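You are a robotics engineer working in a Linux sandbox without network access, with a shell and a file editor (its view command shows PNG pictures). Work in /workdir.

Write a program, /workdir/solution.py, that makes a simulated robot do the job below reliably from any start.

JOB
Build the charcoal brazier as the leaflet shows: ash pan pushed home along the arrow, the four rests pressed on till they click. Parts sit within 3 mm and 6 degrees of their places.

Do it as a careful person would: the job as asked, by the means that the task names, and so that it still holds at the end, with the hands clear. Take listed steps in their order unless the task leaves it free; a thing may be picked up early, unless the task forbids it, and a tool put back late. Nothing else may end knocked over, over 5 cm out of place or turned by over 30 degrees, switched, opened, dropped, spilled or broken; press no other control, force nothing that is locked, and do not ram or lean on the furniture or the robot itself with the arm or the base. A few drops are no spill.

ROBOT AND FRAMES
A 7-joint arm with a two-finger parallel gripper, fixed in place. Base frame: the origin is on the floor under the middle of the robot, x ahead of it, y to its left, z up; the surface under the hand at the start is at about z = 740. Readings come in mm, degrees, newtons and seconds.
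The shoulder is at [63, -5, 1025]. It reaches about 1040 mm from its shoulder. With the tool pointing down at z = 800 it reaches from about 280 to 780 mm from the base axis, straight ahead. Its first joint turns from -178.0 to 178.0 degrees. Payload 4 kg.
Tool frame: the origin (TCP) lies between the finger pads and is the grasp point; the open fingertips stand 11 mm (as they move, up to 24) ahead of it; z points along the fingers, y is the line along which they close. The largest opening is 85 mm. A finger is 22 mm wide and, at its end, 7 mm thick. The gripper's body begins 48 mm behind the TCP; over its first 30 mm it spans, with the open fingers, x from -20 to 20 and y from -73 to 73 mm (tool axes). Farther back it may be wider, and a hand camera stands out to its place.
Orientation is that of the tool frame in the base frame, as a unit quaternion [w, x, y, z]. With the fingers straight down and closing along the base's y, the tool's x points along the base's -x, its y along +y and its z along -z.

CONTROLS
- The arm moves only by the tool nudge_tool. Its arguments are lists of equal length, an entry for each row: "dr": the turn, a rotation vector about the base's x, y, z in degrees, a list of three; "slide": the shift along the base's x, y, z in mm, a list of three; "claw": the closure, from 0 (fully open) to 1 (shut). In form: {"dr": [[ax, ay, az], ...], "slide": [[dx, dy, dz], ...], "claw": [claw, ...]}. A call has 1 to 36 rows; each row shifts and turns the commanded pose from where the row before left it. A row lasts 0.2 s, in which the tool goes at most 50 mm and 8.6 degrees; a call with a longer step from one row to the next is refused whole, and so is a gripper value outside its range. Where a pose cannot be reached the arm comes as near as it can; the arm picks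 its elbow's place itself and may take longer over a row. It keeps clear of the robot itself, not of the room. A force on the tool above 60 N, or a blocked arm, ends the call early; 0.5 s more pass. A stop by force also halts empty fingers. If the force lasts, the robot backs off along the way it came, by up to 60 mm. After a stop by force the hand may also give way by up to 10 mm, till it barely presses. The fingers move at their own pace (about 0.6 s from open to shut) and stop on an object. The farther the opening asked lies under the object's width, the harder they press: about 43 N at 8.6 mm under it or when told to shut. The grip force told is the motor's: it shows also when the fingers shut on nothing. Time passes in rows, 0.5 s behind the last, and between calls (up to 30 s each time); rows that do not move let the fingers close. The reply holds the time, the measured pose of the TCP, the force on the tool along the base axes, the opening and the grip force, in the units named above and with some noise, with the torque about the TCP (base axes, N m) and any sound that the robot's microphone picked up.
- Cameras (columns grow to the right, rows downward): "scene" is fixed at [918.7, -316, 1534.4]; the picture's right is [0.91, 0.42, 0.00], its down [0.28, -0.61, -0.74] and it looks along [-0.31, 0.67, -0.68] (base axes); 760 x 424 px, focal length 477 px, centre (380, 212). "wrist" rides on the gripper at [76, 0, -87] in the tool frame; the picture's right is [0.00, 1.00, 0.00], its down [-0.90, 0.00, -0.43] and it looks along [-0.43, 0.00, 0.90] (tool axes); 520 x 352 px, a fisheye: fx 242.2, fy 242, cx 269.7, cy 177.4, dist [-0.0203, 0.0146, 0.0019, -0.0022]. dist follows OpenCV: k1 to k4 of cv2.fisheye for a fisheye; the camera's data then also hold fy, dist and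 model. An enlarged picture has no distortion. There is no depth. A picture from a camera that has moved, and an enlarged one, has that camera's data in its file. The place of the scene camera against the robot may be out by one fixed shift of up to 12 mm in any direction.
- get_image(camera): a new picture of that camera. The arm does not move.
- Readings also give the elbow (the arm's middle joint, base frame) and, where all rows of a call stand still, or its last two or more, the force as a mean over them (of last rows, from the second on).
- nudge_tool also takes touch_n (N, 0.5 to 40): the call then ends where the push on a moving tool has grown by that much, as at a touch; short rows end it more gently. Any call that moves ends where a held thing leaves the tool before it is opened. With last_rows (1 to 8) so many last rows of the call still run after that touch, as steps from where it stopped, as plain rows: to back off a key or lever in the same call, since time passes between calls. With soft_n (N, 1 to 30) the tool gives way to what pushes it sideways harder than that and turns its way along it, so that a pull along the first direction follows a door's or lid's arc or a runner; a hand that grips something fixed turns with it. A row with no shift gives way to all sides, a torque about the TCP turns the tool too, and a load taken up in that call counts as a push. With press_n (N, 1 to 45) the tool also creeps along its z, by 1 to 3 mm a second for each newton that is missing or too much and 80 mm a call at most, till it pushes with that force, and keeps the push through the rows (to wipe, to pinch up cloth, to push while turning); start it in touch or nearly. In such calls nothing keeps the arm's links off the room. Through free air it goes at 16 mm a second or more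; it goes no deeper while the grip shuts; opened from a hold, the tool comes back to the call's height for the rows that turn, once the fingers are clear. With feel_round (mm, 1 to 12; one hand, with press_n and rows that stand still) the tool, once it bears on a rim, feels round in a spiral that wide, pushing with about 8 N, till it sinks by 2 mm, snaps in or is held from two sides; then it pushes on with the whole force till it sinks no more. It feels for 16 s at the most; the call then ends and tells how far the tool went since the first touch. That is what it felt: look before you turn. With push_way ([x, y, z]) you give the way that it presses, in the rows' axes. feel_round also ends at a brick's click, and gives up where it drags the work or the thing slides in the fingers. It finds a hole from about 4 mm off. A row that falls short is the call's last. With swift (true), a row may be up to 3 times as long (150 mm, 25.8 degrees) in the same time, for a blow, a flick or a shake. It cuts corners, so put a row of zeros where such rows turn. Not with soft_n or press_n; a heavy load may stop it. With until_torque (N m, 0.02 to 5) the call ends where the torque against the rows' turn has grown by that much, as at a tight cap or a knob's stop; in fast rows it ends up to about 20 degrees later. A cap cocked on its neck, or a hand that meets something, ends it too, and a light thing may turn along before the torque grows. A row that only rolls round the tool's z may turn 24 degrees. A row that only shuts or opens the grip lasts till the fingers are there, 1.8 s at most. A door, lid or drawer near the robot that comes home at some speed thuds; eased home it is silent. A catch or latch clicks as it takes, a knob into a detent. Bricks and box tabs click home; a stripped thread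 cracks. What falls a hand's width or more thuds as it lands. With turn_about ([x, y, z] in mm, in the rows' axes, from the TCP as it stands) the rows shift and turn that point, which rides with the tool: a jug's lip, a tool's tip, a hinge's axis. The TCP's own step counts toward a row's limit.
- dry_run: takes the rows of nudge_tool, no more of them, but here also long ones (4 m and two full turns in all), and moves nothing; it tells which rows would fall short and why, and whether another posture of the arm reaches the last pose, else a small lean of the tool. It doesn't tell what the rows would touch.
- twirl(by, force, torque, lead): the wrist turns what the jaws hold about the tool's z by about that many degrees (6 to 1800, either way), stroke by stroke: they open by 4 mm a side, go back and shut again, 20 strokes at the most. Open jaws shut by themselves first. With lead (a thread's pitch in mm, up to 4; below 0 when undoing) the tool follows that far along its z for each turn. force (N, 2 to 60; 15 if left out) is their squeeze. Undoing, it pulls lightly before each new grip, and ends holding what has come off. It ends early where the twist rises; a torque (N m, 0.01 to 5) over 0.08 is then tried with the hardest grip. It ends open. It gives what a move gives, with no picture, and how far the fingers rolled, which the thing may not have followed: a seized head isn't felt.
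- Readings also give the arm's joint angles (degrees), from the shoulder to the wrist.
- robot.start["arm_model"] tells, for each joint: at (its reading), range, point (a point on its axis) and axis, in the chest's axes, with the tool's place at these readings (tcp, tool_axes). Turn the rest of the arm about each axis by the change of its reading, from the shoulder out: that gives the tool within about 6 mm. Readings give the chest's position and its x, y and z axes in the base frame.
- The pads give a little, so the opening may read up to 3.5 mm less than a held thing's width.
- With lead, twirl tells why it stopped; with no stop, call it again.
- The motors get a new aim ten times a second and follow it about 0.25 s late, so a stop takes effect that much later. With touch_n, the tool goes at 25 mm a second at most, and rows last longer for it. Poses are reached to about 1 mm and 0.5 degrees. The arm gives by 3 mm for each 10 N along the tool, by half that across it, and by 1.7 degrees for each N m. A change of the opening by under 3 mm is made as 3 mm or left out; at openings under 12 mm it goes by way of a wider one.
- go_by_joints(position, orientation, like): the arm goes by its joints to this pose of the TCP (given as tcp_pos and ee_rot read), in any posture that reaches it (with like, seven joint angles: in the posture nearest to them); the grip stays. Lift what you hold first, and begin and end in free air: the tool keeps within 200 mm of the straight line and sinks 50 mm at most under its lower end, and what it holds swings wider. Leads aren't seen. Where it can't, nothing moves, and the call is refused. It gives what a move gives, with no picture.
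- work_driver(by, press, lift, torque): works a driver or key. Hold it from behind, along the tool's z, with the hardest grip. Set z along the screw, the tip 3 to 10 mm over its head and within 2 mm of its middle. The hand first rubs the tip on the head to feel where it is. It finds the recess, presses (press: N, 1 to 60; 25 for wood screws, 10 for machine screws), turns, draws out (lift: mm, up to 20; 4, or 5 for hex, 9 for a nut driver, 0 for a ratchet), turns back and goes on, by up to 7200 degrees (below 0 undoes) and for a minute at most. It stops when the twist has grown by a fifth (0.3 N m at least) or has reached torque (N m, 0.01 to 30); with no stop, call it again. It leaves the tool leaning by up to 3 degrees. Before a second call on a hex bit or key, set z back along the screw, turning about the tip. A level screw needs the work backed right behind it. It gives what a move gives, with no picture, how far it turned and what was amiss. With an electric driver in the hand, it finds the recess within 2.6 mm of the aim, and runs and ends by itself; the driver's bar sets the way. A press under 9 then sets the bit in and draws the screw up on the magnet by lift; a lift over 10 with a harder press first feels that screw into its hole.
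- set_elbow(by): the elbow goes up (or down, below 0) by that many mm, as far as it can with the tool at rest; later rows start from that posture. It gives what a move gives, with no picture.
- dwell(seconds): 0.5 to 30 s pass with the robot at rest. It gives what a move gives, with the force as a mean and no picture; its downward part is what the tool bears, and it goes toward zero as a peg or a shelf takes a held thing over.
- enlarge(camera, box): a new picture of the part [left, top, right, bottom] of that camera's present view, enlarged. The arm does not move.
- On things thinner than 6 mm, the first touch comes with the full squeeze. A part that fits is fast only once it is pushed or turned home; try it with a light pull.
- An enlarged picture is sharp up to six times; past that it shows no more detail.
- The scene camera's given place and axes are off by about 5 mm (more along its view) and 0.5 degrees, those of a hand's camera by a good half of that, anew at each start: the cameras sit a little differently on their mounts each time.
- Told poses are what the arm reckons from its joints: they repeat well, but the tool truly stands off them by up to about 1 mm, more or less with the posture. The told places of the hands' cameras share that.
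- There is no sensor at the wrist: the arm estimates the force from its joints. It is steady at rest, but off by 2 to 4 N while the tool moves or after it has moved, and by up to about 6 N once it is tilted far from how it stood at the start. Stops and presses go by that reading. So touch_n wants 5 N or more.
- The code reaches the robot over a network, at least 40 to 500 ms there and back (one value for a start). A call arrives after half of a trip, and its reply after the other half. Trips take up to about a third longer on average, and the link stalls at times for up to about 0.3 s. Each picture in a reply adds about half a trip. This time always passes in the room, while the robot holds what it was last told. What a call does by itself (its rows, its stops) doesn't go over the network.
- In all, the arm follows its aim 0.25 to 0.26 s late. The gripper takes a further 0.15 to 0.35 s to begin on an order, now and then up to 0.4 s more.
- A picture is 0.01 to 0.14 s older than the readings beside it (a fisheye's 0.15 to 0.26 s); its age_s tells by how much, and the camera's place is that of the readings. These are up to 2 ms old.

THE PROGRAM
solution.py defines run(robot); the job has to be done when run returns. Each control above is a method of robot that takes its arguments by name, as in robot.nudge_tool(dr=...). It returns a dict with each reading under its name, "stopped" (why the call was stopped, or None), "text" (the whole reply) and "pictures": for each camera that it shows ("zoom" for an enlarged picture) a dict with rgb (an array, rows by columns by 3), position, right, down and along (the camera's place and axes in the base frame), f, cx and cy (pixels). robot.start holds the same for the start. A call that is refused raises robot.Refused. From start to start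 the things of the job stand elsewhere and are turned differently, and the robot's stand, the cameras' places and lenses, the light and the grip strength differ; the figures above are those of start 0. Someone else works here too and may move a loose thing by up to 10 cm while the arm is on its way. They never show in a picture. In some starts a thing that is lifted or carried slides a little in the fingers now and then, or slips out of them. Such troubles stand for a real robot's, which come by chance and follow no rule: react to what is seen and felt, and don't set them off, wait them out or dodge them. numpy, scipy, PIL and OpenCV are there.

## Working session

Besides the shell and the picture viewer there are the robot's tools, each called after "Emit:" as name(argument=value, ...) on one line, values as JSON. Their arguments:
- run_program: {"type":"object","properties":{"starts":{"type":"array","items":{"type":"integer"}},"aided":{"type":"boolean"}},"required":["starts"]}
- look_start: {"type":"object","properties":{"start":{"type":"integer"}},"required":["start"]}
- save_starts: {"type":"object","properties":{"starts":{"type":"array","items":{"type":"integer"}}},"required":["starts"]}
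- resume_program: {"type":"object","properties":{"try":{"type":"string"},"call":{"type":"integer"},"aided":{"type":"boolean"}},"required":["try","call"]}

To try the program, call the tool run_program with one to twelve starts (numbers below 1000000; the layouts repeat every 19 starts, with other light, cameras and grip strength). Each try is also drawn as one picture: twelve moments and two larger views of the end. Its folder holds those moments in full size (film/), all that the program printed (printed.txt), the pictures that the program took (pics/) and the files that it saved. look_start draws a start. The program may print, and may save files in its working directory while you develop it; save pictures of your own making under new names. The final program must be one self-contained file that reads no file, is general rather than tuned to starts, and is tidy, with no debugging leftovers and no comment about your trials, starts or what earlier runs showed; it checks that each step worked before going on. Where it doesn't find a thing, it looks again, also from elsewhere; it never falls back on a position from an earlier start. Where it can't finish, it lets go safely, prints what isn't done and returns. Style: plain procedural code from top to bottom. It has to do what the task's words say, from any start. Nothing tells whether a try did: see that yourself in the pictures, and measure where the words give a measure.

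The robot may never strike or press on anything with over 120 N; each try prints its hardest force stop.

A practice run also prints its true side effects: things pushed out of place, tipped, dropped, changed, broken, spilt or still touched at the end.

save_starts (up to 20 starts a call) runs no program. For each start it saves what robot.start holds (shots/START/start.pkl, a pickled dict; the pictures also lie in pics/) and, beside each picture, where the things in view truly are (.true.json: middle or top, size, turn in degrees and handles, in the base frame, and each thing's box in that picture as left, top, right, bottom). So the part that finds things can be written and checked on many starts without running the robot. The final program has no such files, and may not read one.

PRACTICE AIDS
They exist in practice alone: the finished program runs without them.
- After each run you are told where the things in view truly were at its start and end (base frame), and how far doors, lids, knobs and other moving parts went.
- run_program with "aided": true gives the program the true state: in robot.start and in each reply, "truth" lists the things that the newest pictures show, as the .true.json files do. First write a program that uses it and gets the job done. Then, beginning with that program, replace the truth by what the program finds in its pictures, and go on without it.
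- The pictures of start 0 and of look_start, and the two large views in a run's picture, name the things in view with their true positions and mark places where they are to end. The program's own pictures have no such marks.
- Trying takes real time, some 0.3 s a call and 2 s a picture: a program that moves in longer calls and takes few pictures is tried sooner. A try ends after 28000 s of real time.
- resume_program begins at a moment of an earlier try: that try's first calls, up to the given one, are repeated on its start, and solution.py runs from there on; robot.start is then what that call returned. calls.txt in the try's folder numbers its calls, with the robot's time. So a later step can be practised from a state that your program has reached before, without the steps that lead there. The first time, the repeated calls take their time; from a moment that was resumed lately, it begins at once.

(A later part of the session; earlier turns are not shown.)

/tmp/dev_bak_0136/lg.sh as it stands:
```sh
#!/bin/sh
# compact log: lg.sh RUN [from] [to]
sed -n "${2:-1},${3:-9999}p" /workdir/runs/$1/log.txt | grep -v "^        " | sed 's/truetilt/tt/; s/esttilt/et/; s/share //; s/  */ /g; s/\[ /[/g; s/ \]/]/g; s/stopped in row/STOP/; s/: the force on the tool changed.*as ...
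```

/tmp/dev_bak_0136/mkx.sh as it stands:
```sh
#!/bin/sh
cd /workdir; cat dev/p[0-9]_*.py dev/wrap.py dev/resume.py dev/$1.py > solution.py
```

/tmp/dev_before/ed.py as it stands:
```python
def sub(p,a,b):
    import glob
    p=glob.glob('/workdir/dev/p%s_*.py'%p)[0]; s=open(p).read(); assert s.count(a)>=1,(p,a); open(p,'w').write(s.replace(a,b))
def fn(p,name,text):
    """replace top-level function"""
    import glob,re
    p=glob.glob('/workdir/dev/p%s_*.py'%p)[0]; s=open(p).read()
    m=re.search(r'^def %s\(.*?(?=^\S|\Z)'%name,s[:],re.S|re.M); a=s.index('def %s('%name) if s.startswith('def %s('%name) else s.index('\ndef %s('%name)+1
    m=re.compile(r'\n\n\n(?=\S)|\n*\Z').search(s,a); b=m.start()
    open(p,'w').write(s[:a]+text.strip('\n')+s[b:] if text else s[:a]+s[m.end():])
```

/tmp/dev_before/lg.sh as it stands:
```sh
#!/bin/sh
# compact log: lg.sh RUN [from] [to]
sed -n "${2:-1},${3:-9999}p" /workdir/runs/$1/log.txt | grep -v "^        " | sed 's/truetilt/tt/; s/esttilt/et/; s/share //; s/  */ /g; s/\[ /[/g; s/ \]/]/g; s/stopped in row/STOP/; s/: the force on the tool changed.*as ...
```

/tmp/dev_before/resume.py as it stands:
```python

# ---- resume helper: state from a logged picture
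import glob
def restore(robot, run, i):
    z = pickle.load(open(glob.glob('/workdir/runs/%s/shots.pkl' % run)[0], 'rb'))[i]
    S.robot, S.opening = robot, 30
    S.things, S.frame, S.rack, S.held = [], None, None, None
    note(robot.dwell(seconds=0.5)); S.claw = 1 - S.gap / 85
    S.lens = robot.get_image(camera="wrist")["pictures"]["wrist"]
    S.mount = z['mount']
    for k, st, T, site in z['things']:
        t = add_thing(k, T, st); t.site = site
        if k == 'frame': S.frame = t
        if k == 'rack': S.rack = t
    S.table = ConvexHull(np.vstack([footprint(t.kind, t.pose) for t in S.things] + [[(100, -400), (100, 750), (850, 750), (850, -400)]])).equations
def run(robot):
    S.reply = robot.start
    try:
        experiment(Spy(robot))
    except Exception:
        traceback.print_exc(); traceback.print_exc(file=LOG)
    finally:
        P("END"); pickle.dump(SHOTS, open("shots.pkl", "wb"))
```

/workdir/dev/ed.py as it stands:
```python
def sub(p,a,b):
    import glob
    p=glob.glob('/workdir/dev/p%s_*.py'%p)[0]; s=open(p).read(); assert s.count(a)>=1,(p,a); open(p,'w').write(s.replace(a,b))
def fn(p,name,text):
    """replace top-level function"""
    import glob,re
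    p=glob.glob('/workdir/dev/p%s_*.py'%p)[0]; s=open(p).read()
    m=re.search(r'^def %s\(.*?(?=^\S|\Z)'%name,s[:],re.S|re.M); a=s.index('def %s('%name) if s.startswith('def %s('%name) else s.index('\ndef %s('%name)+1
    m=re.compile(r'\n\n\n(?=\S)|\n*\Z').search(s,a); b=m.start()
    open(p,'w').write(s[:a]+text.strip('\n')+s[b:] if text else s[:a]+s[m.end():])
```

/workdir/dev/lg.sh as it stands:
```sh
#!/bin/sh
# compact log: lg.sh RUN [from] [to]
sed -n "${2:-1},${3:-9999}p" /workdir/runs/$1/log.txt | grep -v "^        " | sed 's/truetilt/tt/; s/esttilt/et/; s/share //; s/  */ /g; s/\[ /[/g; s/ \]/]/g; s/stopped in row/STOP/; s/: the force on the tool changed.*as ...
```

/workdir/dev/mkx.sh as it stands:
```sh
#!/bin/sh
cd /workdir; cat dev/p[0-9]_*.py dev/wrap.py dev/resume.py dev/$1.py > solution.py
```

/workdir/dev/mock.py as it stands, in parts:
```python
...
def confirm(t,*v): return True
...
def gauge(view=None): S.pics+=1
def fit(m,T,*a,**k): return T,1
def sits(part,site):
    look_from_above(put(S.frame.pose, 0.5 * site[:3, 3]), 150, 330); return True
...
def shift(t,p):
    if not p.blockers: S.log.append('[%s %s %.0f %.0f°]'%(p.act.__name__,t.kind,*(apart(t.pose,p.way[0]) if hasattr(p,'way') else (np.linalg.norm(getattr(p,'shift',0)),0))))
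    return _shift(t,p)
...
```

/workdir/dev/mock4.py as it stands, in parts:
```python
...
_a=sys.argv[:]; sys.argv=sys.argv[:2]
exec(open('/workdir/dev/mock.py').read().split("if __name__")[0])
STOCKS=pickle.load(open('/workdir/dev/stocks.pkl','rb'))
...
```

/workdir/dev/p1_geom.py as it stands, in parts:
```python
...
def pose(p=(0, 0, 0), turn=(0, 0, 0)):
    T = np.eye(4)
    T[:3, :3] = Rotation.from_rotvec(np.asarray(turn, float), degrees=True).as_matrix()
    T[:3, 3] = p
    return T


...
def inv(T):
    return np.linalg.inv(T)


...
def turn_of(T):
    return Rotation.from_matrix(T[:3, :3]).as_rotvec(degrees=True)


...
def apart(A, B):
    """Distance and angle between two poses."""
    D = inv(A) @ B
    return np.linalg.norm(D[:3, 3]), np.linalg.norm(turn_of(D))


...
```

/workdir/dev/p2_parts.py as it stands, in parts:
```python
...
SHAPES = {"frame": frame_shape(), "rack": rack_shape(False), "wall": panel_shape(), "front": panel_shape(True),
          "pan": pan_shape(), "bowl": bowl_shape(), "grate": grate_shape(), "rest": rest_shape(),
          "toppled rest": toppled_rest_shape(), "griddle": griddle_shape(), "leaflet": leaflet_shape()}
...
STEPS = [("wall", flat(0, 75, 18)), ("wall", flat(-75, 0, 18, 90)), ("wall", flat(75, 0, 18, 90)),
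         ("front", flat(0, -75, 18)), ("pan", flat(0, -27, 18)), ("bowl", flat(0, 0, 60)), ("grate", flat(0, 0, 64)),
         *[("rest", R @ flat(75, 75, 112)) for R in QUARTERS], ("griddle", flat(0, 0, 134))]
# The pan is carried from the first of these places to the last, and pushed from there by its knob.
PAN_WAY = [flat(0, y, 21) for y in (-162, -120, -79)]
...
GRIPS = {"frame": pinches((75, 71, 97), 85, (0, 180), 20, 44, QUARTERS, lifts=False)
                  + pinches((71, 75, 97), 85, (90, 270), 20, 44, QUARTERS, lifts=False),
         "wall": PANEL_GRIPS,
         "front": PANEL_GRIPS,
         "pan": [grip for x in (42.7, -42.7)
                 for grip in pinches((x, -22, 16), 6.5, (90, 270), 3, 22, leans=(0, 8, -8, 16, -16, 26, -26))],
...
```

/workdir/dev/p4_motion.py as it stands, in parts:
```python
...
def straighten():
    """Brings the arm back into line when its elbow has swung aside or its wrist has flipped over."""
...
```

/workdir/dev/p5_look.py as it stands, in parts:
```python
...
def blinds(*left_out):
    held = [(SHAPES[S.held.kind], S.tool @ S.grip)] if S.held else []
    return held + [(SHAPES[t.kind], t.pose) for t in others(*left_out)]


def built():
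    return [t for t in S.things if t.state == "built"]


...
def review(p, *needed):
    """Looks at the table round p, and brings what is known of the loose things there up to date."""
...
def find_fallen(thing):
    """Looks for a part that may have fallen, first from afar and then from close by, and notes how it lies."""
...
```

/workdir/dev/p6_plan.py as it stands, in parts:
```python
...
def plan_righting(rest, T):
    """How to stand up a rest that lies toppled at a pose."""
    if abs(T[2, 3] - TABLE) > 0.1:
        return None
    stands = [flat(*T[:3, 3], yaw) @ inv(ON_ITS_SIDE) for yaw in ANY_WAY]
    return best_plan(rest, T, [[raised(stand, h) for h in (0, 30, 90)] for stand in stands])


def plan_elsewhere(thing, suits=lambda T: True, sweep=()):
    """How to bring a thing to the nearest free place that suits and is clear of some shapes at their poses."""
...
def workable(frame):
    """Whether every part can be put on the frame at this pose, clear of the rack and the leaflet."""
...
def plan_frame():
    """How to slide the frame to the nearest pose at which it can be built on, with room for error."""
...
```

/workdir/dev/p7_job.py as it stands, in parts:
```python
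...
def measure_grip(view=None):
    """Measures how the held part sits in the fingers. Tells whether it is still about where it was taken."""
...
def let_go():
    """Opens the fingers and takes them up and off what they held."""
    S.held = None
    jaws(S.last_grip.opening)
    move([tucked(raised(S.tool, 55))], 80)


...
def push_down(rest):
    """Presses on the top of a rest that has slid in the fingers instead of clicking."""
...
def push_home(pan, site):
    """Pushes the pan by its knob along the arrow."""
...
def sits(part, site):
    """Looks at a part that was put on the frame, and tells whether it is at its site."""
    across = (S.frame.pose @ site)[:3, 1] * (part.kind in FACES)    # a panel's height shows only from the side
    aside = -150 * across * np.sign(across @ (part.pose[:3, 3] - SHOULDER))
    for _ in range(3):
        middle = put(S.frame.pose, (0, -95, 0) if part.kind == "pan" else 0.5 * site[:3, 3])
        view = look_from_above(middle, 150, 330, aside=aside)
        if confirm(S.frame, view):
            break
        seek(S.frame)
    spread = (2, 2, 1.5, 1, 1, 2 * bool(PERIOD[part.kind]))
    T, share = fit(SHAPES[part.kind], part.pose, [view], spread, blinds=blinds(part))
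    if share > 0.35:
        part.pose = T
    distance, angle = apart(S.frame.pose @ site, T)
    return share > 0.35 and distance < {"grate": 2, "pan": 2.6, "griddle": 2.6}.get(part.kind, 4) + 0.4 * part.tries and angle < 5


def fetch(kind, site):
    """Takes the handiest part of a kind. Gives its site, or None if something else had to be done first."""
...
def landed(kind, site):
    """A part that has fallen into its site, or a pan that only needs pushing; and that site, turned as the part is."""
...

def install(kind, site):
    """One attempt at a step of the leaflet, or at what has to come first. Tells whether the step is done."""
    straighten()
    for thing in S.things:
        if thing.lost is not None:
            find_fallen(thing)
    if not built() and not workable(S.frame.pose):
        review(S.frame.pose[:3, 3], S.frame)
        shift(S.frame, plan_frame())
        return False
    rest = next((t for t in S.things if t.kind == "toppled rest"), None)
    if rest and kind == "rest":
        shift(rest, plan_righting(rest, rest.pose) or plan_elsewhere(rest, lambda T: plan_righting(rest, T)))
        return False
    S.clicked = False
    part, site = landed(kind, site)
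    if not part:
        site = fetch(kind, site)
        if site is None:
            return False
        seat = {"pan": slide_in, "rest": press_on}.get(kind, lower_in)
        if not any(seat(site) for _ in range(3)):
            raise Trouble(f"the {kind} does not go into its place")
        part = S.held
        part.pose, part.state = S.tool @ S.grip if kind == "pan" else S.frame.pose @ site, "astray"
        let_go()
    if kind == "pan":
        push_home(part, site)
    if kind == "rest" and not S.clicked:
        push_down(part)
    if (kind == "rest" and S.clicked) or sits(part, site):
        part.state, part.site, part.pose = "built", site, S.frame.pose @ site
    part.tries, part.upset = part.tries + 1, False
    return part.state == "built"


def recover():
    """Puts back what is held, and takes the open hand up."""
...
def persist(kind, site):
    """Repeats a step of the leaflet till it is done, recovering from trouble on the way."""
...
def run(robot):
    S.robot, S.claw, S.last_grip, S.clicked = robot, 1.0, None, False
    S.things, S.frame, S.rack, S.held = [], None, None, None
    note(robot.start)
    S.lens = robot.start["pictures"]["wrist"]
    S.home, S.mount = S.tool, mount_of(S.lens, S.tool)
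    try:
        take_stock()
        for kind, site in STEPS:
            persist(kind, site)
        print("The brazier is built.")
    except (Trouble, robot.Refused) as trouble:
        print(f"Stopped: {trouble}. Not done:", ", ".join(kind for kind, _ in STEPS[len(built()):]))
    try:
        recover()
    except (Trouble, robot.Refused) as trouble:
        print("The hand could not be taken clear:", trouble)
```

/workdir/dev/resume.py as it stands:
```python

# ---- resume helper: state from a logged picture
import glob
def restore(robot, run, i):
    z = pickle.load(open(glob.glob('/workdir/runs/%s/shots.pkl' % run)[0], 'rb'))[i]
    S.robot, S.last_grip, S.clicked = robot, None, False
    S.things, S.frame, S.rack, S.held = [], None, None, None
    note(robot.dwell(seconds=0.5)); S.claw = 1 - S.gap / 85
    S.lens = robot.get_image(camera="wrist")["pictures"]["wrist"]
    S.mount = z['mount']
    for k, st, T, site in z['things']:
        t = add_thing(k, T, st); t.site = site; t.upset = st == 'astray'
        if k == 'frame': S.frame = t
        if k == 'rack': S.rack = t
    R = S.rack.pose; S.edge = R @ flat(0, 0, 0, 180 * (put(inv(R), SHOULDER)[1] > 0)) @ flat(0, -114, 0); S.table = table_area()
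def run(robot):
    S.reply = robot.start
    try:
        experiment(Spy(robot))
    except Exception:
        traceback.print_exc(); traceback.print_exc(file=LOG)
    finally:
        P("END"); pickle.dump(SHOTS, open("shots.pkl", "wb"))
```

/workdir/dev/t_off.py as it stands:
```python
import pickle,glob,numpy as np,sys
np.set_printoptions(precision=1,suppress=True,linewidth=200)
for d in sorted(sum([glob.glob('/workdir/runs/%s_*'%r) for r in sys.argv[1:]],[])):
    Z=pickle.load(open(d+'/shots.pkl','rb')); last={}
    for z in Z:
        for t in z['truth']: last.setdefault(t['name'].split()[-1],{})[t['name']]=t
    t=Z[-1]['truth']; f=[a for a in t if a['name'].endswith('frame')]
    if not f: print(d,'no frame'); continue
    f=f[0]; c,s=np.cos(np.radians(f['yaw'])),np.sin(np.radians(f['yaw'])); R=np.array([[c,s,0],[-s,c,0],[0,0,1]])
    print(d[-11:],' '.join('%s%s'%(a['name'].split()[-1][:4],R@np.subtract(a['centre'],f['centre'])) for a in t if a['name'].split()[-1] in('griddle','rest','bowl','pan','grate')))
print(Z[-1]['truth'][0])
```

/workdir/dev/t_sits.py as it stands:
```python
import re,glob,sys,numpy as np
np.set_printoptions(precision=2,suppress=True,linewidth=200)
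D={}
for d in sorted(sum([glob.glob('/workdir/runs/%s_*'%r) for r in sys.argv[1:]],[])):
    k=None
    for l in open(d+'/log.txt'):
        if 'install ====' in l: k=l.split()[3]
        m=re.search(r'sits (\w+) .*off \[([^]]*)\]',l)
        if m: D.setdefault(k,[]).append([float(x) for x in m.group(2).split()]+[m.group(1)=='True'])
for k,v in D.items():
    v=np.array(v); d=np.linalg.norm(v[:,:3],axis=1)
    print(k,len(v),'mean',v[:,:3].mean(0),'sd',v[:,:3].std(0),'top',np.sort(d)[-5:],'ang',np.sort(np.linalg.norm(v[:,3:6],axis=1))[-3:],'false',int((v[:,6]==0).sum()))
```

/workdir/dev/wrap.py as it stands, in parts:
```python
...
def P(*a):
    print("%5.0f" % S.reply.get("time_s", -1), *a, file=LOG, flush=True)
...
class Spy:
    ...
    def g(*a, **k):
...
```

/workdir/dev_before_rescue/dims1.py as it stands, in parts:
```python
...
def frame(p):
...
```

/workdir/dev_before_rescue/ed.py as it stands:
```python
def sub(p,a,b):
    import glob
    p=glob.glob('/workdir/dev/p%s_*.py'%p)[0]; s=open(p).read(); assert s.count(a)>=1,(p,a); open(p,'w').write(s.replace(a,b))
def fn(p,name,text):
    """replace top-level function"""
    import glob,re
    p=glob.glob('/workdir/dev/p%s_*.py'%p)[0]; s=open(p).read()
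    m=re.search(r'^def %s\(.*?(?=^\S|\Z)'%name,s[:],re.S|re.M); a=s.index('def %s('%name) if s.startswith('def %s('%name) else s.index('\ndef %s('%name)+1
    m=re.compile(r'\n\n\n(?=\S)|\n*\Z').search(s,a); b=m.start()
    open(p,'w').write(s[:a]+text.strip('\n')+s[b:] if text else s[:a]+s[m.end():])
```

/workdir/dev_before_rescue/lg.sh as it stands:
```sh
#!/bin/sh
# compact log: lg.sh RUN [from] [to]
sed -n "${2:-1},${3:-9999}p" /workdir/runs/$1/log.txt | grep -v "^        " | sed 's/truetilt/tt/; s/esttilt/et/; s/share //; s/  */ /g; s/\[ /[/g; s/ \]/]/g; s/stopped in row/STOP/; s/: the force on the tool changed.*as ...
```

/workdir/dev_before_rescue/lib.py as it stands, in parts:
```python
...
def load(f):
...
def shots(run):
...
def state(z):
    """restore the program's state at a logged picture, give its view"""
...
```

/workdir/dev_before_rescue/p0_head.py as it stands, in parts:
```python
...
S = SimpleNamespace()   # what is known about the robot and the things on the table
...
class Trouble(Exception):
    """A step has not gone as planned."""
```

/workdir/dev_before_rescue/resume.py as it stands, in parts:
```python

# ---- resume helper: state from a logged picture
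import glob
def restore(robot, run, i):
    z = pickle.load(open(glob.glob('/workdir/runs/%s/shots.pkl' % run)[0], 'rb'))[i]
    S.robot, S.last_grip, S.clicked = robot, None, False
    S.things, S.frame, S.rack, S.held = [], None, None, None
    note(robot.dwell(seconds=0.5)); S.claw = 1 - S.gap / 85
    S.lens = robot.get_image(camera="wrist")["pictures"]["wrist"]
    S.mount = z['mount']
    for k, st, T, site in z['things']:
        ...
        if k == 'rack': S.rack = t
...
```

```bash
cd /workdir; export OMP_NUM_THREADS=1; sed -i 's/d=np.linalg.norm(v\[:,:3\],axis=1)/d=np.linalg.norm(v[:,:3]*(1,1,.5),axis=1)/' dev/t_sits.py; python dev/t_sits.py 044 045 052 054 059 | cut -c1-130; cat > dev/t_grate.py <<'E'
exec(open('/workdir/dev/lib.py').read())
import re
for d in sorted(sum([glob.glob('/workdir/runs/%s_*'%r) for r in sys.argv[1:]],[])):
    Z=pickle.load(open(d+'/shots.pkl','rb')); L=open(d+'/log.txt').read(); out=[]
    idx=[i for i in map(int,re.findall(r'confirm frame True pic(\d+)',L)) if Z[i]['held'] in('rest','griddle')]
    for i in idx[:1]+idx[-2:]:
        v=state(Z[i]); confirm(S.frame,v); g=[t for t in S.things if t.kind=='grate'][0]
        T,sh=fit(SHAPES['grate'],g.pose,[v],(2,2,0.3,.3,.3,2),blinds=blinds(g)); D=inv(g.pose)@T; out.append('%s %.2f'%(D[:2,3].round(1),sh))
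    print(d[-8:],*out,sep='  ')
E
python dev/t_grate.py 052 054 059; cat dev/mock.py | head -60
```

```text
wall 119 mean [-0.07  0.02  1.54] sd [0.37 0.36 0.52] top [1.36 1.4  1.52 1.68 2.3 ] ang [0.67 0.76 0.81] false 0
front 39 mean [0.01 0.18 1.33] sd [0.28 0.59 0.49] top [1.17 1.22 1.28 1.32 3.18] ang [0.57 1.02 1.33] false 0
pan 39 mean [ 0.07  0.18 -1.03] sd [0.89 0.28 0.62] top [1.54 1.58 1.63 1.88 1.92] ang [1.8  1.91 1.91] false 0
bowl 39 mean [ 0.15  0.04 -0.4 ] sd [0.69 0.72 0.32] top [1.39 1.49 1.5  1.63 1.63] ang [0.37 0.42 0.5 ] false 0
grate 45 mean [0.14 0.11 0.89] sd [0.64 0.5  0.81] top [1.54 1.56 1.71 1.76 1.86] ang [0.6  0.73 0.73] false 6
griddle 38 mean [ 0.16 -0.27  0.07] sd [1.03 1.01 0.27] top [2.04 2.06 2.22 2.36 2.64] ang [1.02 1.08 1.74] false 0
start104  [0.4 0.1] 0.91  [0.3 0.2] 0.94  [ 0.9 -0.6] 0.88
start105  [-0.2  2.3] 0.94  [-0.1  1. ] 0.83  [-1.   1.8] 0.93
start106  [0.8 0.3] 0.95  [0.1 0.7] 0.92  [-0.7 -1.2] 0.87
start107  [ 0.9 -0. ] 0.99  [0.6 0. ] 0.85  [ 0.2 -0.2] 0.92
_start90
_start91  [0.5 0.1] 0.88  [1.4 0.7] 0.90  [1.3 0.5] 0.98
_start93  [0.2 0.9] 0.92  [0.1 1. ] 0.86  [0.1 1.4] 0.82
_start95  [ 0.3 -0.9] 0.85  [ 0.7 -0.4] 0.97  [ 0.2 -0.1] 0.95
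start108  [-1.5 -0.1] 0.81  [-1.5  0.4] 0.78  [-0.9  0.4] 0.90
start109  [-0.7  0.4] 0.94  [-1.1  0.7] 0.99  [-1.5  1.3] 0.85
start110  [-1.2  0.5] 0.86  [-0.8  1.6] 0.93  [-0.6  1.3] 0.89
start111  [0.3 0.1] 0.95  [0.3 0.3] 0.97  [-0.3  0.3] 0.94
start112  [-0.3  0.7] 0.76  [-0.1  1.9] 0.85  [-0.5  2. ] 0.92
start113  [-0.5  0. ] 0.82  [-0.3  0.1] 0.91  [-0.4 -0.8] 0.89
start114
start115  [ 0.2 -0.5] 0.93  [ 0.2 -0.6] 0.95  [ 0.1 -0.6] 0.95
start116  [0. 0.] 0.91  [-0.3 -0.4] 0.96  [-0.9 -0.7] 0.86
start117  [1.5 0. ] 0.89  [ 0.6 -0.4] 0.99  [ 0.7 -0.1] 0.95
start118  [ 0.  -0.5] 0.80  [ 0.6 -0.3] 0.91  [0.4 0. ] 0.95
start119  [-0.9 -0.1] 0.87  [-1.  -0.1] 0.87  [-1.7 -1.6] 0.96
start120  [0.1 0.1] 0.96  [ 0.9 -0. ] 0.93  [ 1.6 -0.8] 0.91
start121  [ 0.7 -0.3] 0.96  [0.1 0.4] 0.95  [0.7 0.2] 0.95
start122  [-0.8 -0.4] 0.93  [-1.3  0.2] 0.97  [-0.8 -0.4] 0.93
start123  [0.7 0.3] 0.94  [0.6 0.6] 0.77  [ 1.3 -0.1] 0.85
exec(open('/workdir/dev/lib.py').read())
from lay import L
import traceback
class Refused(Exception): pass
VERB=len(sys.argv)>2
def j7_of(T): return wrap(bearing(T[:, 1]) + 90 - bearing(T[:3, 3] - WRIST * T[:3, 2] - SHOULDER))
class Mock:
    Refused=Refused
    def __init__(s,n):
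        s.start=pickle.load(open(f'shots/{n}/start.pkl','rb')); note0(s.start); s.T=S.tool; s.gap=85; s.t=0; s.j7=s.start['joint angles'][6]; s.width=0; s.warn={}; s.calls=0
    def w(s,k):
        k=(S.step,k); s.warn[k]=s.warn.get(k,0)+1
    def nudge_tool(s,dr,slide,claw,touch_n=None,**k):
        assert 1<=len(dr)<=36,len(dr); s.calls+=1
        if claw[0]<1: s.gap=85*(1-claw[0])
        else: s.gap=s.width
        for a,d in zip(dr,slide):
            assert np.linalg.norm(a)<8.6 and np.linalg.norm(d)<50
            T=pose(turn=a)@s.T; T[:3,3]=s.T[:3,3]+d; s.T=T; s.t+=.2
            s.j7+=wrap(j7_of(T)-s.j7)
            if abs(s.j7)>174: s.w('j7')
            x=T[:3,3]-WRIST*T[:3,2]-SHOULDER
            if stretch(T)==np.inf and not REACH<np.linalg.norm(x)<REACH+6: s.w('reach %s'%(np.round([np.linalg.norm(x),*polar(T)[1:3]],-1)))
            H=hand_shape(round(s.gap))
            for t in in_the_way(H,[T],others(),0):
                if not (S.step=='rest' and S.target.kind=='rest' and t.kind in('bowl','wall','front','frame') and T[2,3]<740+112+27) and not (s.width and t is S.target) and not (S.step=='pan' and t.kind=='pan') and not (S.held is S.frame and t.state=='built'): s.w('hand-'+t.kind)
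            if put(T,H.skin)[:,2].min()<TABLE: s.w('hand-table')
            if S.held:
                for t in in_the_way(SHAPES[S.held.kind],[T@S.grip],others(),0):
                    if not ((touch_n or np.hypot(*d[:2])<3) and (t.state in('built','fixed') or t is S.frame)): s.w('held-'+t.kind)
        s.t+=.8
        q=Rotation.from_matrix(s.T[:3,:3]).as_quat()
        return {'tcp_pos':s.T[:3,3].copy(),'ee_rot':[q[3],*q[:3]],'finger_gap':s.gap,'joint angles':[bearing(wrist_of(s.T))]+[1]*5+[s.j7],'stopped':None,'heard':'snap','contact_force':[0,0,0]}
    def go_by_joints(s,**k): return s.nudge_tool([[0,0,0]],[[0,0,0]],[S.claw])
def note0(r): S.clicked=False; S.held=None; note(r)
def picture(points): S.pics+=1; return None
def confirm(t,*v): return True
def spot(t,v,a): return True
def gauge(view=None): S.pics+=1
def fit(m,T,*a,**k): return T,1
def sits(part,site):
    look_from_above(put(S.frame.pose, 0.5 * site[:3, 3]), 150, 330); return True
def take_stock():
    side=np.sign(S.reply["joint angles"][6]) or 1
    tr={}
    for a in L[N]: tr.setdefault(a['name'].split()[-1],[]).append(flat(*a['centre'][:2],740,a['yaw']))
    import os
    tr['leaflet']=[T for k,T in pickle.load(open(f'dev/stock_{N}.pkl','rb')) if k=='leaflet'] if os.path.exists(f'dev/stock_{N}.pkl') else [flat(900,480,740,-45)]
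    survey(90*side,0)
    S.frame=add_thing('frame',tr['frame'][0],'loose'); side=np.sign(S.reply["joint angles"][6]) or 1
    for twist, height in ((115, 300), (0, 350), (-115, 300)): look_from_above(S.frame.pose[:3, 3], 140, height, twist * side)
    for k in ["bowl","griddle","pan","grate","rest","leaflet"]:
        for T in tr[k]: add_thing(k,T,'fixed' if k=='leaflet' else 'loose')
    p=np.mean([t[:3,3] for t in tr['front']+tr['wall']],0); R=flat(*p,yaw_of(tr['front'][0])); S.rack=add_thing('rack',R,'fixed')
    for slot in SLOTS: add_thing('front' if np.linalg.norm((R@slot)[:2,3]-tr['front'][0][:2,3])<15 else 'wall',R@slot,'racked').site=slot
    S.edge = R @ flat(0, 0, 0, 180 * (put(inv(R), SHOULDER)[1] > 0)) @ flat(0, -114, 0); S.table = table_area()
    assert len(S.things)==15,len(S.things)
    if 'MOVE' in globals(): MOVE()
_grasp,_install,_shift,_jaws=grasp,install,shift,jaws
def grasp(t,g):
```

```bash
cd /workdir; export OMP_NUM_THREADS=1; python - <<'E'
exec(open('dev/ed.py').read())
sub(7,'''    distance, angle = apart(S.frame.pose @ site, T)
    return share > 0.35 and distance < {"grate": 2, "pan": 2.6, "griddle": 2.6}.get(part.kind, 4) + 0.4 * part.tries and angle < 5
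''','''    off = inv(S.frame.pose @ site) @ T
    distance = np.linalg.norm(off[:3, 3] * (1, 1, 0.5 if part.kind in LEEWAY else 1))
    return share > 0.35 and distance < LEEWAY.get(part.kind, 4) + 0.4 * part.tries and np.linalg.norm(turn_of(off)) < 5


def still_in_place():
    """Looks whether the parts with the most play have been jolted. Those that have are no longer counted as built."""
    parts = [t for t in built() if t.kind in ("pan", "grate")]
    for part in parts:
        if sits(part, part.site):
            part.pose = S.frame.pose @ part.site
        else:
            part.state = "astray"
    return all(part.state == "built" for part in parts)
''')
sub(2,'''# The pan is carried from''','''# How far off its place a part with play may be measured to lie.
LEEWAY = {"pan": 2.3, "bowl": 2.3, "grate": 1.9, "griddle": 2.5}
# The pan is carried from''')
fn(7,'install','''
def install(kind, site):
    """One attempt at a step of the leaflet, or at what has to come first."""
    straighten()
    for thing in S.things:
        if thing.lost is not None:
            find_fallen(thing)
    if not built() and not workable(S.frame.pose):
        review(S.frame.pose[:3, 3], S.frame)
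        return shift(S.frame, plan_frame())
    rest = next((t for t in S.things if t.kind == "toppled rest"), None)
    if rest and kind == "rest":
        return shift(rest, plan_righting(rest, rest.pose) or plan_elsewhere(rest, lambda T: plan_righting(rest, T)))
    if kind == "griddle" and any((t.kind, t.state) == (kind, "loose") for t in S.things) and not still_in_place():
        return
    S.clicked = False
    part, site = landed(kind, site)
    if not part:
        site = fetch(kind, site)
        if site is None:
            return
        seat = {"pan": slide_in, "rest": press_on}.get(kind, lower_in)
        if not any(seat(site) for _ in range(3)):
            raise Trouble(f"the {kind} does not go into its place")
        part = S.held
        part.pose, part.state = S.tool @ S.grip if kind == "pan" else S.frame.pose @ site, "astray"
        let_go()
    if kind == "pan":
        push_home(part, site)
    if kind == "rest" and not S.clicked:
        push_down(part)
    if (kind == "rest" and S.clicked) or sits(part, site):
        part.state, part.site, part.pose = "built", site, S.frame.pose @ site
    part.tries, part.upset = part.tries + 1, False
''')
fn(7,'persist','''
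def steps_left():
    """The numbers of the leaflet's steps that are not done."""
    return [k for k, (_, site) in enumerate(STEPS) if not any(apart(t.site, site)[0] < 1 for t in built())]


def build():
    """Works through the leaflet. A step is repeated till it is done, with a recovery after each trouble."""
    patience, troubled = [36] * len(STEPS), False
    while steps_left():
        step = steps_left()[0]
        if patience[step] <= 0:
            raise Trouble(f"the {STEPS[step][0]} can't be put in its place")
        patience[step] -= 1
        try:
            if troubled:
                recover()
            troubled = False
            install(*STEPS[step])
        except (Trouble, S.robot.Refused) as trouble:
            print("Trying again:", trouble)
            troubled = True
            patience[step] -= 2
            if S.last_grip:
                S.last_grip.cost += 0.5     # another grip may do better
''')
sub(7,'''        for kind, site in STEPS:
            persist(kind, site)
''','''        build()
''')
sub(7,'''", ".join(kind for kind, _ in STEPS[len(built()):]))''','''", ".join(STEPS[k][0] for k in steps_left()))''')
E
sed -n 60,100p dev/mock.py; grep -n "persist" dev/*.py | grep -v "^dev/p7" | cut -c1-120
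```

```text
def grasp(t,g):
    S.target=t; S.pending=g.width; S.log.append('%s%s'%(t.kind[:4],'/%d'%g.lean if g.lean else ''))
    return _grasp(t,g)
def jaws(g):
    S.robot.width=S.pending if g==0 else 0
    if g==0: S.pending=0
    _jaws(g)
def install(k,s): S.step=k; return _install(k,s)
def shift(t,p):
    if not p.blockers: S.log.append('[%s %s %.0f %.0f°]'%(p.act.__name__,t.kind,*(apart(t.pose,p.way[0]) if hasattr(p,'way') else (np.linalg.norm(getattr(p,'shift',0)),0))))
    return _shift(t,p)
if __name__=='__main__':
  for N in eval(sys.argv[1]):
    S.pics=0; S.step='-'; S.log=[]; S.target=None; S.pending=0; t0=time.time(); R=Mock(N)
    try: run(R)
    except Exception: traceback.print_exc()
    print('L',N,'robot %.0fs calls %d pics %d cpu %.0fs'%(R.t,R.calls,S.pics,time.time()-t0),' '.join(S.log),R.warn or '',flush=True)
dev/exp10.py:3:_persist = persist
dev/exp10.py:4:def persist(kind, site):
dev/exp10.py:8:        _persist(kind, site); P("STEPDONE", kind)
dev/exp11.py:10:    for kind, site in todo[:COUNT]: persist(kind, site)
dev/exp12.py:21:    persist(*STEPS[-1]); recover()
dev/exp8.py:35:    try: persist(kind, site)
dev/mock2.py:36:        for kind, site in STEPS[:4]: persist(kind, site)
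```

```bash
cd /workdir; export OMP_NUM_THREADS=1; python - <<'E'
p='/workdir/dev/mock.py'; s=open(p).read()
s=s.replace("def confirm(t,*v): return True","def confirm(t,*v,**k): return True\ndef measure_grip(view=None): return True")
s=s.replace("150, 330); return True","150, 330); return not (JOLT and part.state=='built' and part.tries<2)")
s=s.replace("VERB=len(sys.argv)>2","VERB=len(sys.argv)>2; import os; JOLT=os.environ.get('JOLT')")
open(p,'w').write(s)
p='/workdir/dev/resume.py'; s=open(p).read()
s=s.replace("def run(robot):","def persist(kind, site):\n    k = next(i for i, (n, s) in enumerate(STEPS) if s is site); full = STEPS[:]; del STEPS[k + 1:]\n    try: build()\n    finally: STEPS[:] = full\ndef run(robot):")
open(p,'w').write(s)
E
(JOLT=1 python dev/mock.py "range(0,19,2)" > /tmp/a.txt 2>&1 &  JOLT=1 python dev/mock.py "range(1,19,2)" > /tmp/b.txt 2>&1; wait); cat /tmp/a.txt /tmp/b.txt | grep -v "The brazier is built" | sed 's/robot.*rest[/0-9]* grat/ ... grat/' | cut -c1-260
```

```text
L 0  ... grat/12 grid/36 {('wall', 'hand-griddle'): 4, ('bowl', 'hand-bowl'): 1, ('griddle', 'hand-griddle'): 4}
L 2  ... grat grid {('bowl', 'hand-bowl'): 1, ('griddle', 'hand-griddle'): 4}
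L 4  ... grat grid {('bowl', 'hand-bowl'): 1, ('griddle', 'hand-griddle'): 4}
L 6  ... grat/12 grid {('-', 'j7'): 1, ('bowl', 'hand-bowl'): 1, ('griddle', 'hand-griddle'): 4}
L 8  ... grat grid {('bowl', 'hand-bowl'): 1, ('griddle', 'hand-griddle'): 4}
L 10  ... grat grid {('bowl', 'hand-bowl'): 1, ('griddle', 'hand-griddle'): 4}
L 12  ... grat grid {('bowl', 'hand-bowl'): 1, ('griddle', 'hand-griddle'): 4}
L 14  ... grat grid {('-', 'j7'): 1, ('bowl', 'hand-bowl'): 1, ('griddle', 'hand-griddle'): 4}
L 16  ... grat grid/12 {('bowl', 'hand-bowl'): 1, ('griddle', 'hand-griddle'): 4}
L 18  ... grat grid {('bowl', 'hand-bowl'): 1, ('griddle', 'hand-griddle'): 4}
L 1  ... grat grid/12 {('bowl', 'hand-bowl'): 1, ('griddle', 'hand-griddle'): 4}
L 3  ... grat grid {('bowl', 'hand-bowl'): 1, ('griddle', 'hand-griddle'): 4}
L 5  ... grat grid {('bowl', 'hand-bowl'): 1, ('griddle', 'hand-griddle'): 4}
L 7  ... grat grid/12 {('bowl', 'hand-bowl'): 1, ('griddle', 'hand-griddle'): 4}
L 9  ... grat grid {('bowl', 'hand-bowl'): 1, ('griddle', 'hand-griddle'): 4}
L 11  ... grat grid/36 {('wall', 'hand-pan'): 7, ('bowl', 'hand-bowl'): 1, ('griddle', 'hand-griddle'): 4}
L 13  ... grat grid {('bowl', 'hand-bowl'): 1, ('griddle', 'hand-griddle'): 4}
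L 15  ... grat grid/12 {('wall', 'hand-griddle'): 4, ('bowl', 'hand-bowl'): 1, ('griddle', 'hand-griddle'): 4}
L 17  ... grat grid {('bowl', 'hand-bowl'): 1, ('griddle', 'hand-griddle'): 4}
```

```bash
cd /workdir; cat > dev/exp12.py <<'E'

def experiment(robot):
    """hanging griddle at the lookout; afterwards one forced re-push of the pan"""
    restore(robot, RUN, PIC)
    z = pickle.load(open(glob.glob('/workdir/runs/%s/shots.pkl' % RUN)[0], 'rb'))[PIC]
    S.held = next(t for t in S.things if t.kind == "griddle"); S.grip = S.taken = S.first = z['grip']; S.width = S.gap; S.claw = 1.0
    S.last_grip = GRIPS["griddle"][0]
    for t in built(): t.tries = 1
    _s = sits
    def sits2(part, site):
        r = _s(part, site); return r and not (part.kind == "pan" and part.state == "built" and part.tries < 2)
    globals()["sits"] = sits2
    try: gauge()
    except Trouble as e: P("trouble", e); recover()
    build(); recover()
    print("DONE")
RUN, PIC = "059_start119", 78
E
dev/mkx.sh exp12
```

```text
(no output)
```

Emit:
resume_program(try="059_start119", call=392, aided=true)

```text
start 119: the program ran to its end; ended at 885 s after 127 calls; force stops 0; side effects: none; picture: runs/062_start119/film.png
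truly, at the start (base frame, mm): brazier frame middle [665.0, 15.0, 803.0], turned -101.0 degrees; brazier front middle [413.0, 280.0, 793.0], turned -90.0 degrees; brazier wall middle [453.0, 280.0, 793.0], turned -90.0 degrees; brazier wall middle [497.0, 280.0, 793.0], turned -90.0 degrees; brazier wall middle [537.0, 280.0, 793.0], turned -90.0 degrees; ash pan middle [459.0, -98.0, 757.0], turned -15.0 degrees; fire bowl middle [839.0, 336.0, 775.0], turned -178.0 degrees; fire grate middle [469.0, -302.0, 756.0], turned -87.0 degrees; round griddle middle [650.0, -367.0, 760.0], turned -169.0 degrees; griddle rest middle [427.0, 446.0, 755.0], turned 102.0 degrees; griddle rest middle [495.0, 474.0, 755.0], turned 152.0 degrees; griddle rest middle [633.0, 197.0, 755.0], turned -49.0 degrees; griddle rest middle [408.0, -434.0, 755.0], turned 88.0 degrees
truly, at the end (base frame, mm): brazier frame middle [651.0, 96.0, 803.0], turned -110.0 degrees; brazier front middle [581.0, 121.0, 803.0], turned -110.0 degrees; brazier wall middle [677.0, 166.0, 803.0], turned 160.0 degrees; ash pan middle [627.0, 106.0, 775.0], turned -110.0 degrees; fire bowl middle [652.0, 95.0, 836.0], turned 70.0 degrees; round griddle middle [651.0, 96.0, 894.0], turned -110.0 degrees; griddle rest middle [607.0, 192.0, 868.0], turned 81.0 degrees; griddle rest middle [748.0, 141.0, 868.0], turned 131.0 degrees; griddle rest middle [696.0, 0.0, 868.0], turned -70.0 degrees; griddle rest middle [555.0, 51.0, 868.0], turned 66.0 degrees
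DONE
```

```bash
cd /workdir; dev/lg.sh 062_start119 | cut -c1-150 | grep -v "seek\|feel\|line_up\|confirm gri"; python dev/t_off.py 062 | head -1; python - <<'E'
import pickle
Z=pickle.load(open('/workdir/runs/062_start119/shots.pkl','rb'))
print([[(a['name'].split()[-1],a['centre']) for a in z['truth'] if a['name'].split()[-1] in('frame','grate','bowl')] for z in Z if any('grate' in a['name'] for a in z['truth'])][-1])
E
```

```text
 675 gauge pic0 [0.42, 0.42] moved [0. 0. -0. 0. 0. 0.] err [12.5 167.5 58.6] yaw -20.1 tt 126 et 1.1 TRUEoff [18.5 167.4 57.3]
 675 trouble the griddle has slid too far in the fingers
 675 recover #4
 691 set_down #10
 692 #12 rows 7 tcp [554.9 -386.4 785.9] F [-1.2 0.9 3.] gap 5.6 touch 13.0 STOP 6 touch much a 
 699 install ======== griddle #15
 699 find_fallen #15 pic2
 735 settle griddle loose pic7 0.78 at [650.3 -368.7 759.6] err [-0.7 -0.7 -0.4] yaw -0.1 tt 0 et 0.0
 752 find_fallen griddle loose err [-0.9 0.6 -0.4] yaw -0.0 tt 0 et 0.0
 757 confirm frame False pic9 [0.1] err [14.7 -82.1 -2.] yaw 9.3 tt 0 et 0.0
 760 spot frame True pic10 [0.33, 0.31, 0.1] err [1.2 -0.8 -2.] yaw -0.2 tt 0 et 0.0
 766 confirm frame True pic11 [0.67] err [0.9 -0.8 -2.] yaw -0.2 tt 0 et 0.0
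 766 sits True pic11 [0.88] off [-1.2 -2.1 0.4 -0.4 -0.1 -0.4] | err [0.3 -1.1 0.9] yaw -0.6 tt 0 et 0.4
 769 confirm frame True pic12 [0.68] err [1.2 -0.9 -2.] yaw -0.1 tt 0 et 0.0
 769 sits False pic12 [0.99] off [-3.2 -1.8 -0.7 0.1 -0.1 -0.] | err [-0.3 -0.5 -0.7] yaw -0.1 tt 0 et 0.2
 769 install ======== pan #48
 769 push_home #48
 777 #52 rows 8 tcp [530.4 140. 796.4] F [-0.4 0.6 1.7] gap 0.0 touch 13.0 
 780 #53 rows 3 tcp [540.3 136.5 796.8] F [-6.6 2.5 2.8] gap 0.0 touch 10 
 788 confirm frame True pic13 [0.64] err [0.9 -1. -2.] yaw -0.2 tt 0 et 0.0
 788 sits True pic13 [0.96] off [-0.8 -0.3 0.3 -0.6 -0.1 -0.7] | err [0.9 -1.3 0.8] yaw -0.9 tt 0 et 0.6
 788 install ======== grate #58
 795 confirm grate True pic14 [0.91] err [-0.1 -0.9 -0.7] yaw -0.1 tt 0 et 0.4
 796 #65 rows 9 tcp [652.2 91. 836.3] F [0.4 0.7 3.3] gap 38.0 touch 13.0 
 800 grasp grate True gap 16.0 lean 0 j1-az 1 j2.. [50 2 68 -1 62 2] F 34
 803 gauge pic15 [0.77, 0.77] moved [0.8 0.1 0.6 -0. 0.2 -0.1] err [0.8 -0.3 -0.3] yaw -0.3 tt 0 et 0.2 TRUEoff [0.2 -0.3 0.2]
 808 confirm frame True pic16 [0.71] err [1.4 -0.9 -2.] yaw -0.0 tt 0 et 0.0
 812 gauge pic17 [0.79, 0.79] moved [1.1 0.2 0.2 0.5 -0.4 -0.] err [1.1 -0.3 -0.3] yaw -0.1 tt 0 et 0.7 TRUEoff [-0.1 -0.4 -0.1]
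 814 #78 rows 11 tcp [651.6 94.3 854.6] F [-0.2 0.3 1.4] gap 16.0 touch 13.0 
 818 gauge pic18 [0.86, 0.86] moved [0.8 0.1 0.4 0.3 0.5 -0.1] err [0.6 -0.5 0.4] yaw -0.1 tt 0 et 0.4 TRUEoff [0.4 -0.6 0.7]
 818 confirm frame True pic18 [0.52] err [1.2 -1.1 -2.] yaw 0.2 tt 0 et 0.0
 818 #81 rows 5 tcp [651.9 94.5 836.6] F [0. 1.1 4.8] gap 16.0 touch 13.0 
 828 confirm frame True pic19 [0.72] err [0.9 -1.2 -2.] yaw -0.1 tt 0 et 0.0
 828 sits True pic19 [0.99] off [-0.3 -0.9 -0.4 -0.2 0.1 0.1] | err [-0.4 -0.7 -0.4] yaw -0.1 tt 0 et 0.2
 828 install ======== griddle #87
 832 confirm frame True pic20 [0.61] err [0.9 -1. -2.] yaw -0.2 tt 0 et 0.0
 832 sits True pic20 [0.88] off [-1.1 -0.5 0.5 -0.5 -0.1 -0.3] | err [0.8 -1. 0.9] yaw -0.5 tt 0 et 0.5
 836 confirm frame True pic21 [0.71] err [1.1 -1.2 -2.] yaw -0.2 tt 0 et 0.0
 836 sits True pic21 [0.99] off [-0.2 -0.7 -0.3 0.1 0. 0.1] | err [-0.3 -0.6 -0.3] yaw -0.1 tt 0 et 0.1
 848 spot griddle True pic23 [0.8, 0.8] err [-0.6 -0.7 -0.4] yaw -0.1 tt 0 et 0.0
 850 #103 rows 9 tcp [554.6 -386.6 768.5] F [0. 1.3 2.] gap 24.0 touch 13.0 
 854 grasp griddle True gap 5.2 lean 0 j1-az 9 j2.. [59 20 65 -21 59 -27] F 32
 857 gauge pic24 [0.78, 0.77] moved [-0.6 -0.2 0. 0.7 0. 0.5] err [-0.6 -0.3 0.3] yaw -0.2 tt 1 et 0.9 TRUEoff [0.1 -0.9 -0.9]
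 865 gauge pic25 [0.82, 0.82] moved [-0.3 0. 0.2 0.8 0.2 0.3] err [0.3 -0.3 -0.3] yaw 0.0 tt 0 et 0.3 TRUEoff [-0.2 -0.3 -1.4]
 866 confirm frame True pic26 [0.59] err [0.4 -1.1 -2.] yaw -0.1 tt 0 et 0.0
 870 gauge pic27 [0.84, 0.83] moved [0.1 -0.6 1.2 1. 0.1 0.2] err [0.6 0.1 -0.7] yaw -0.1 tt 1 et 0.5 TRUEoff [-0. -0.4 -1.2]
 871 #118 rows 2 tcp [617.9 4.4 919.4] F [0.7 1.6 -0.9] gap 5.2 touch 13.0 
 874 gauge pic28 [0.84, 0.84] moved [-0.2 -0.1 0.3 0.8 0.2 0.2] err [0.3 -0.6 -0.5] yaw -0.1 tt 1 et 0.3 TRUEoff [-0.2 -0.7 -1.5]
 874 confirm frame True pic28 [0.82] err [1. -0.5 -2.] yaw -0.2 tt 0 et 0.0
 875 #122 rows 5 tcp [618.4 4.5 902.7] F [0.1 -0.3 4.7] gap 5.2 touch 13.0 
 884 confirm frame True pic29 [0.84] err [0.6 -0.8 -2.] yaw -0.2 tt 0 et 0.0
 884 sits True pic29 [0.93] off [0.8 0.4 -0. -0.4 0.5 0.] | err [0.5 0.3 -0.4] yaw -0.1 tt 0 et 0.6
 884 recover #127
 884 END
62_start119 pan[ -1.2 -26.  -28. ] bowl[ 0.6  1.3 33. ] grat[ 0.3  2.2 17. ] grid[ 0.  0. 91.] rest[-75.2 -74.2  65. ] rest[-75.5  75.8  65. ] rest[74.8 75.1 65. ] rest[ 75.1 -74.8  65. ]
[('frame', [651.0, 96.0, 803.0]), ('bowl', [652.0, 95.0, 836.0]), ('grate', [653.0, 95.0, 820.0])]
```

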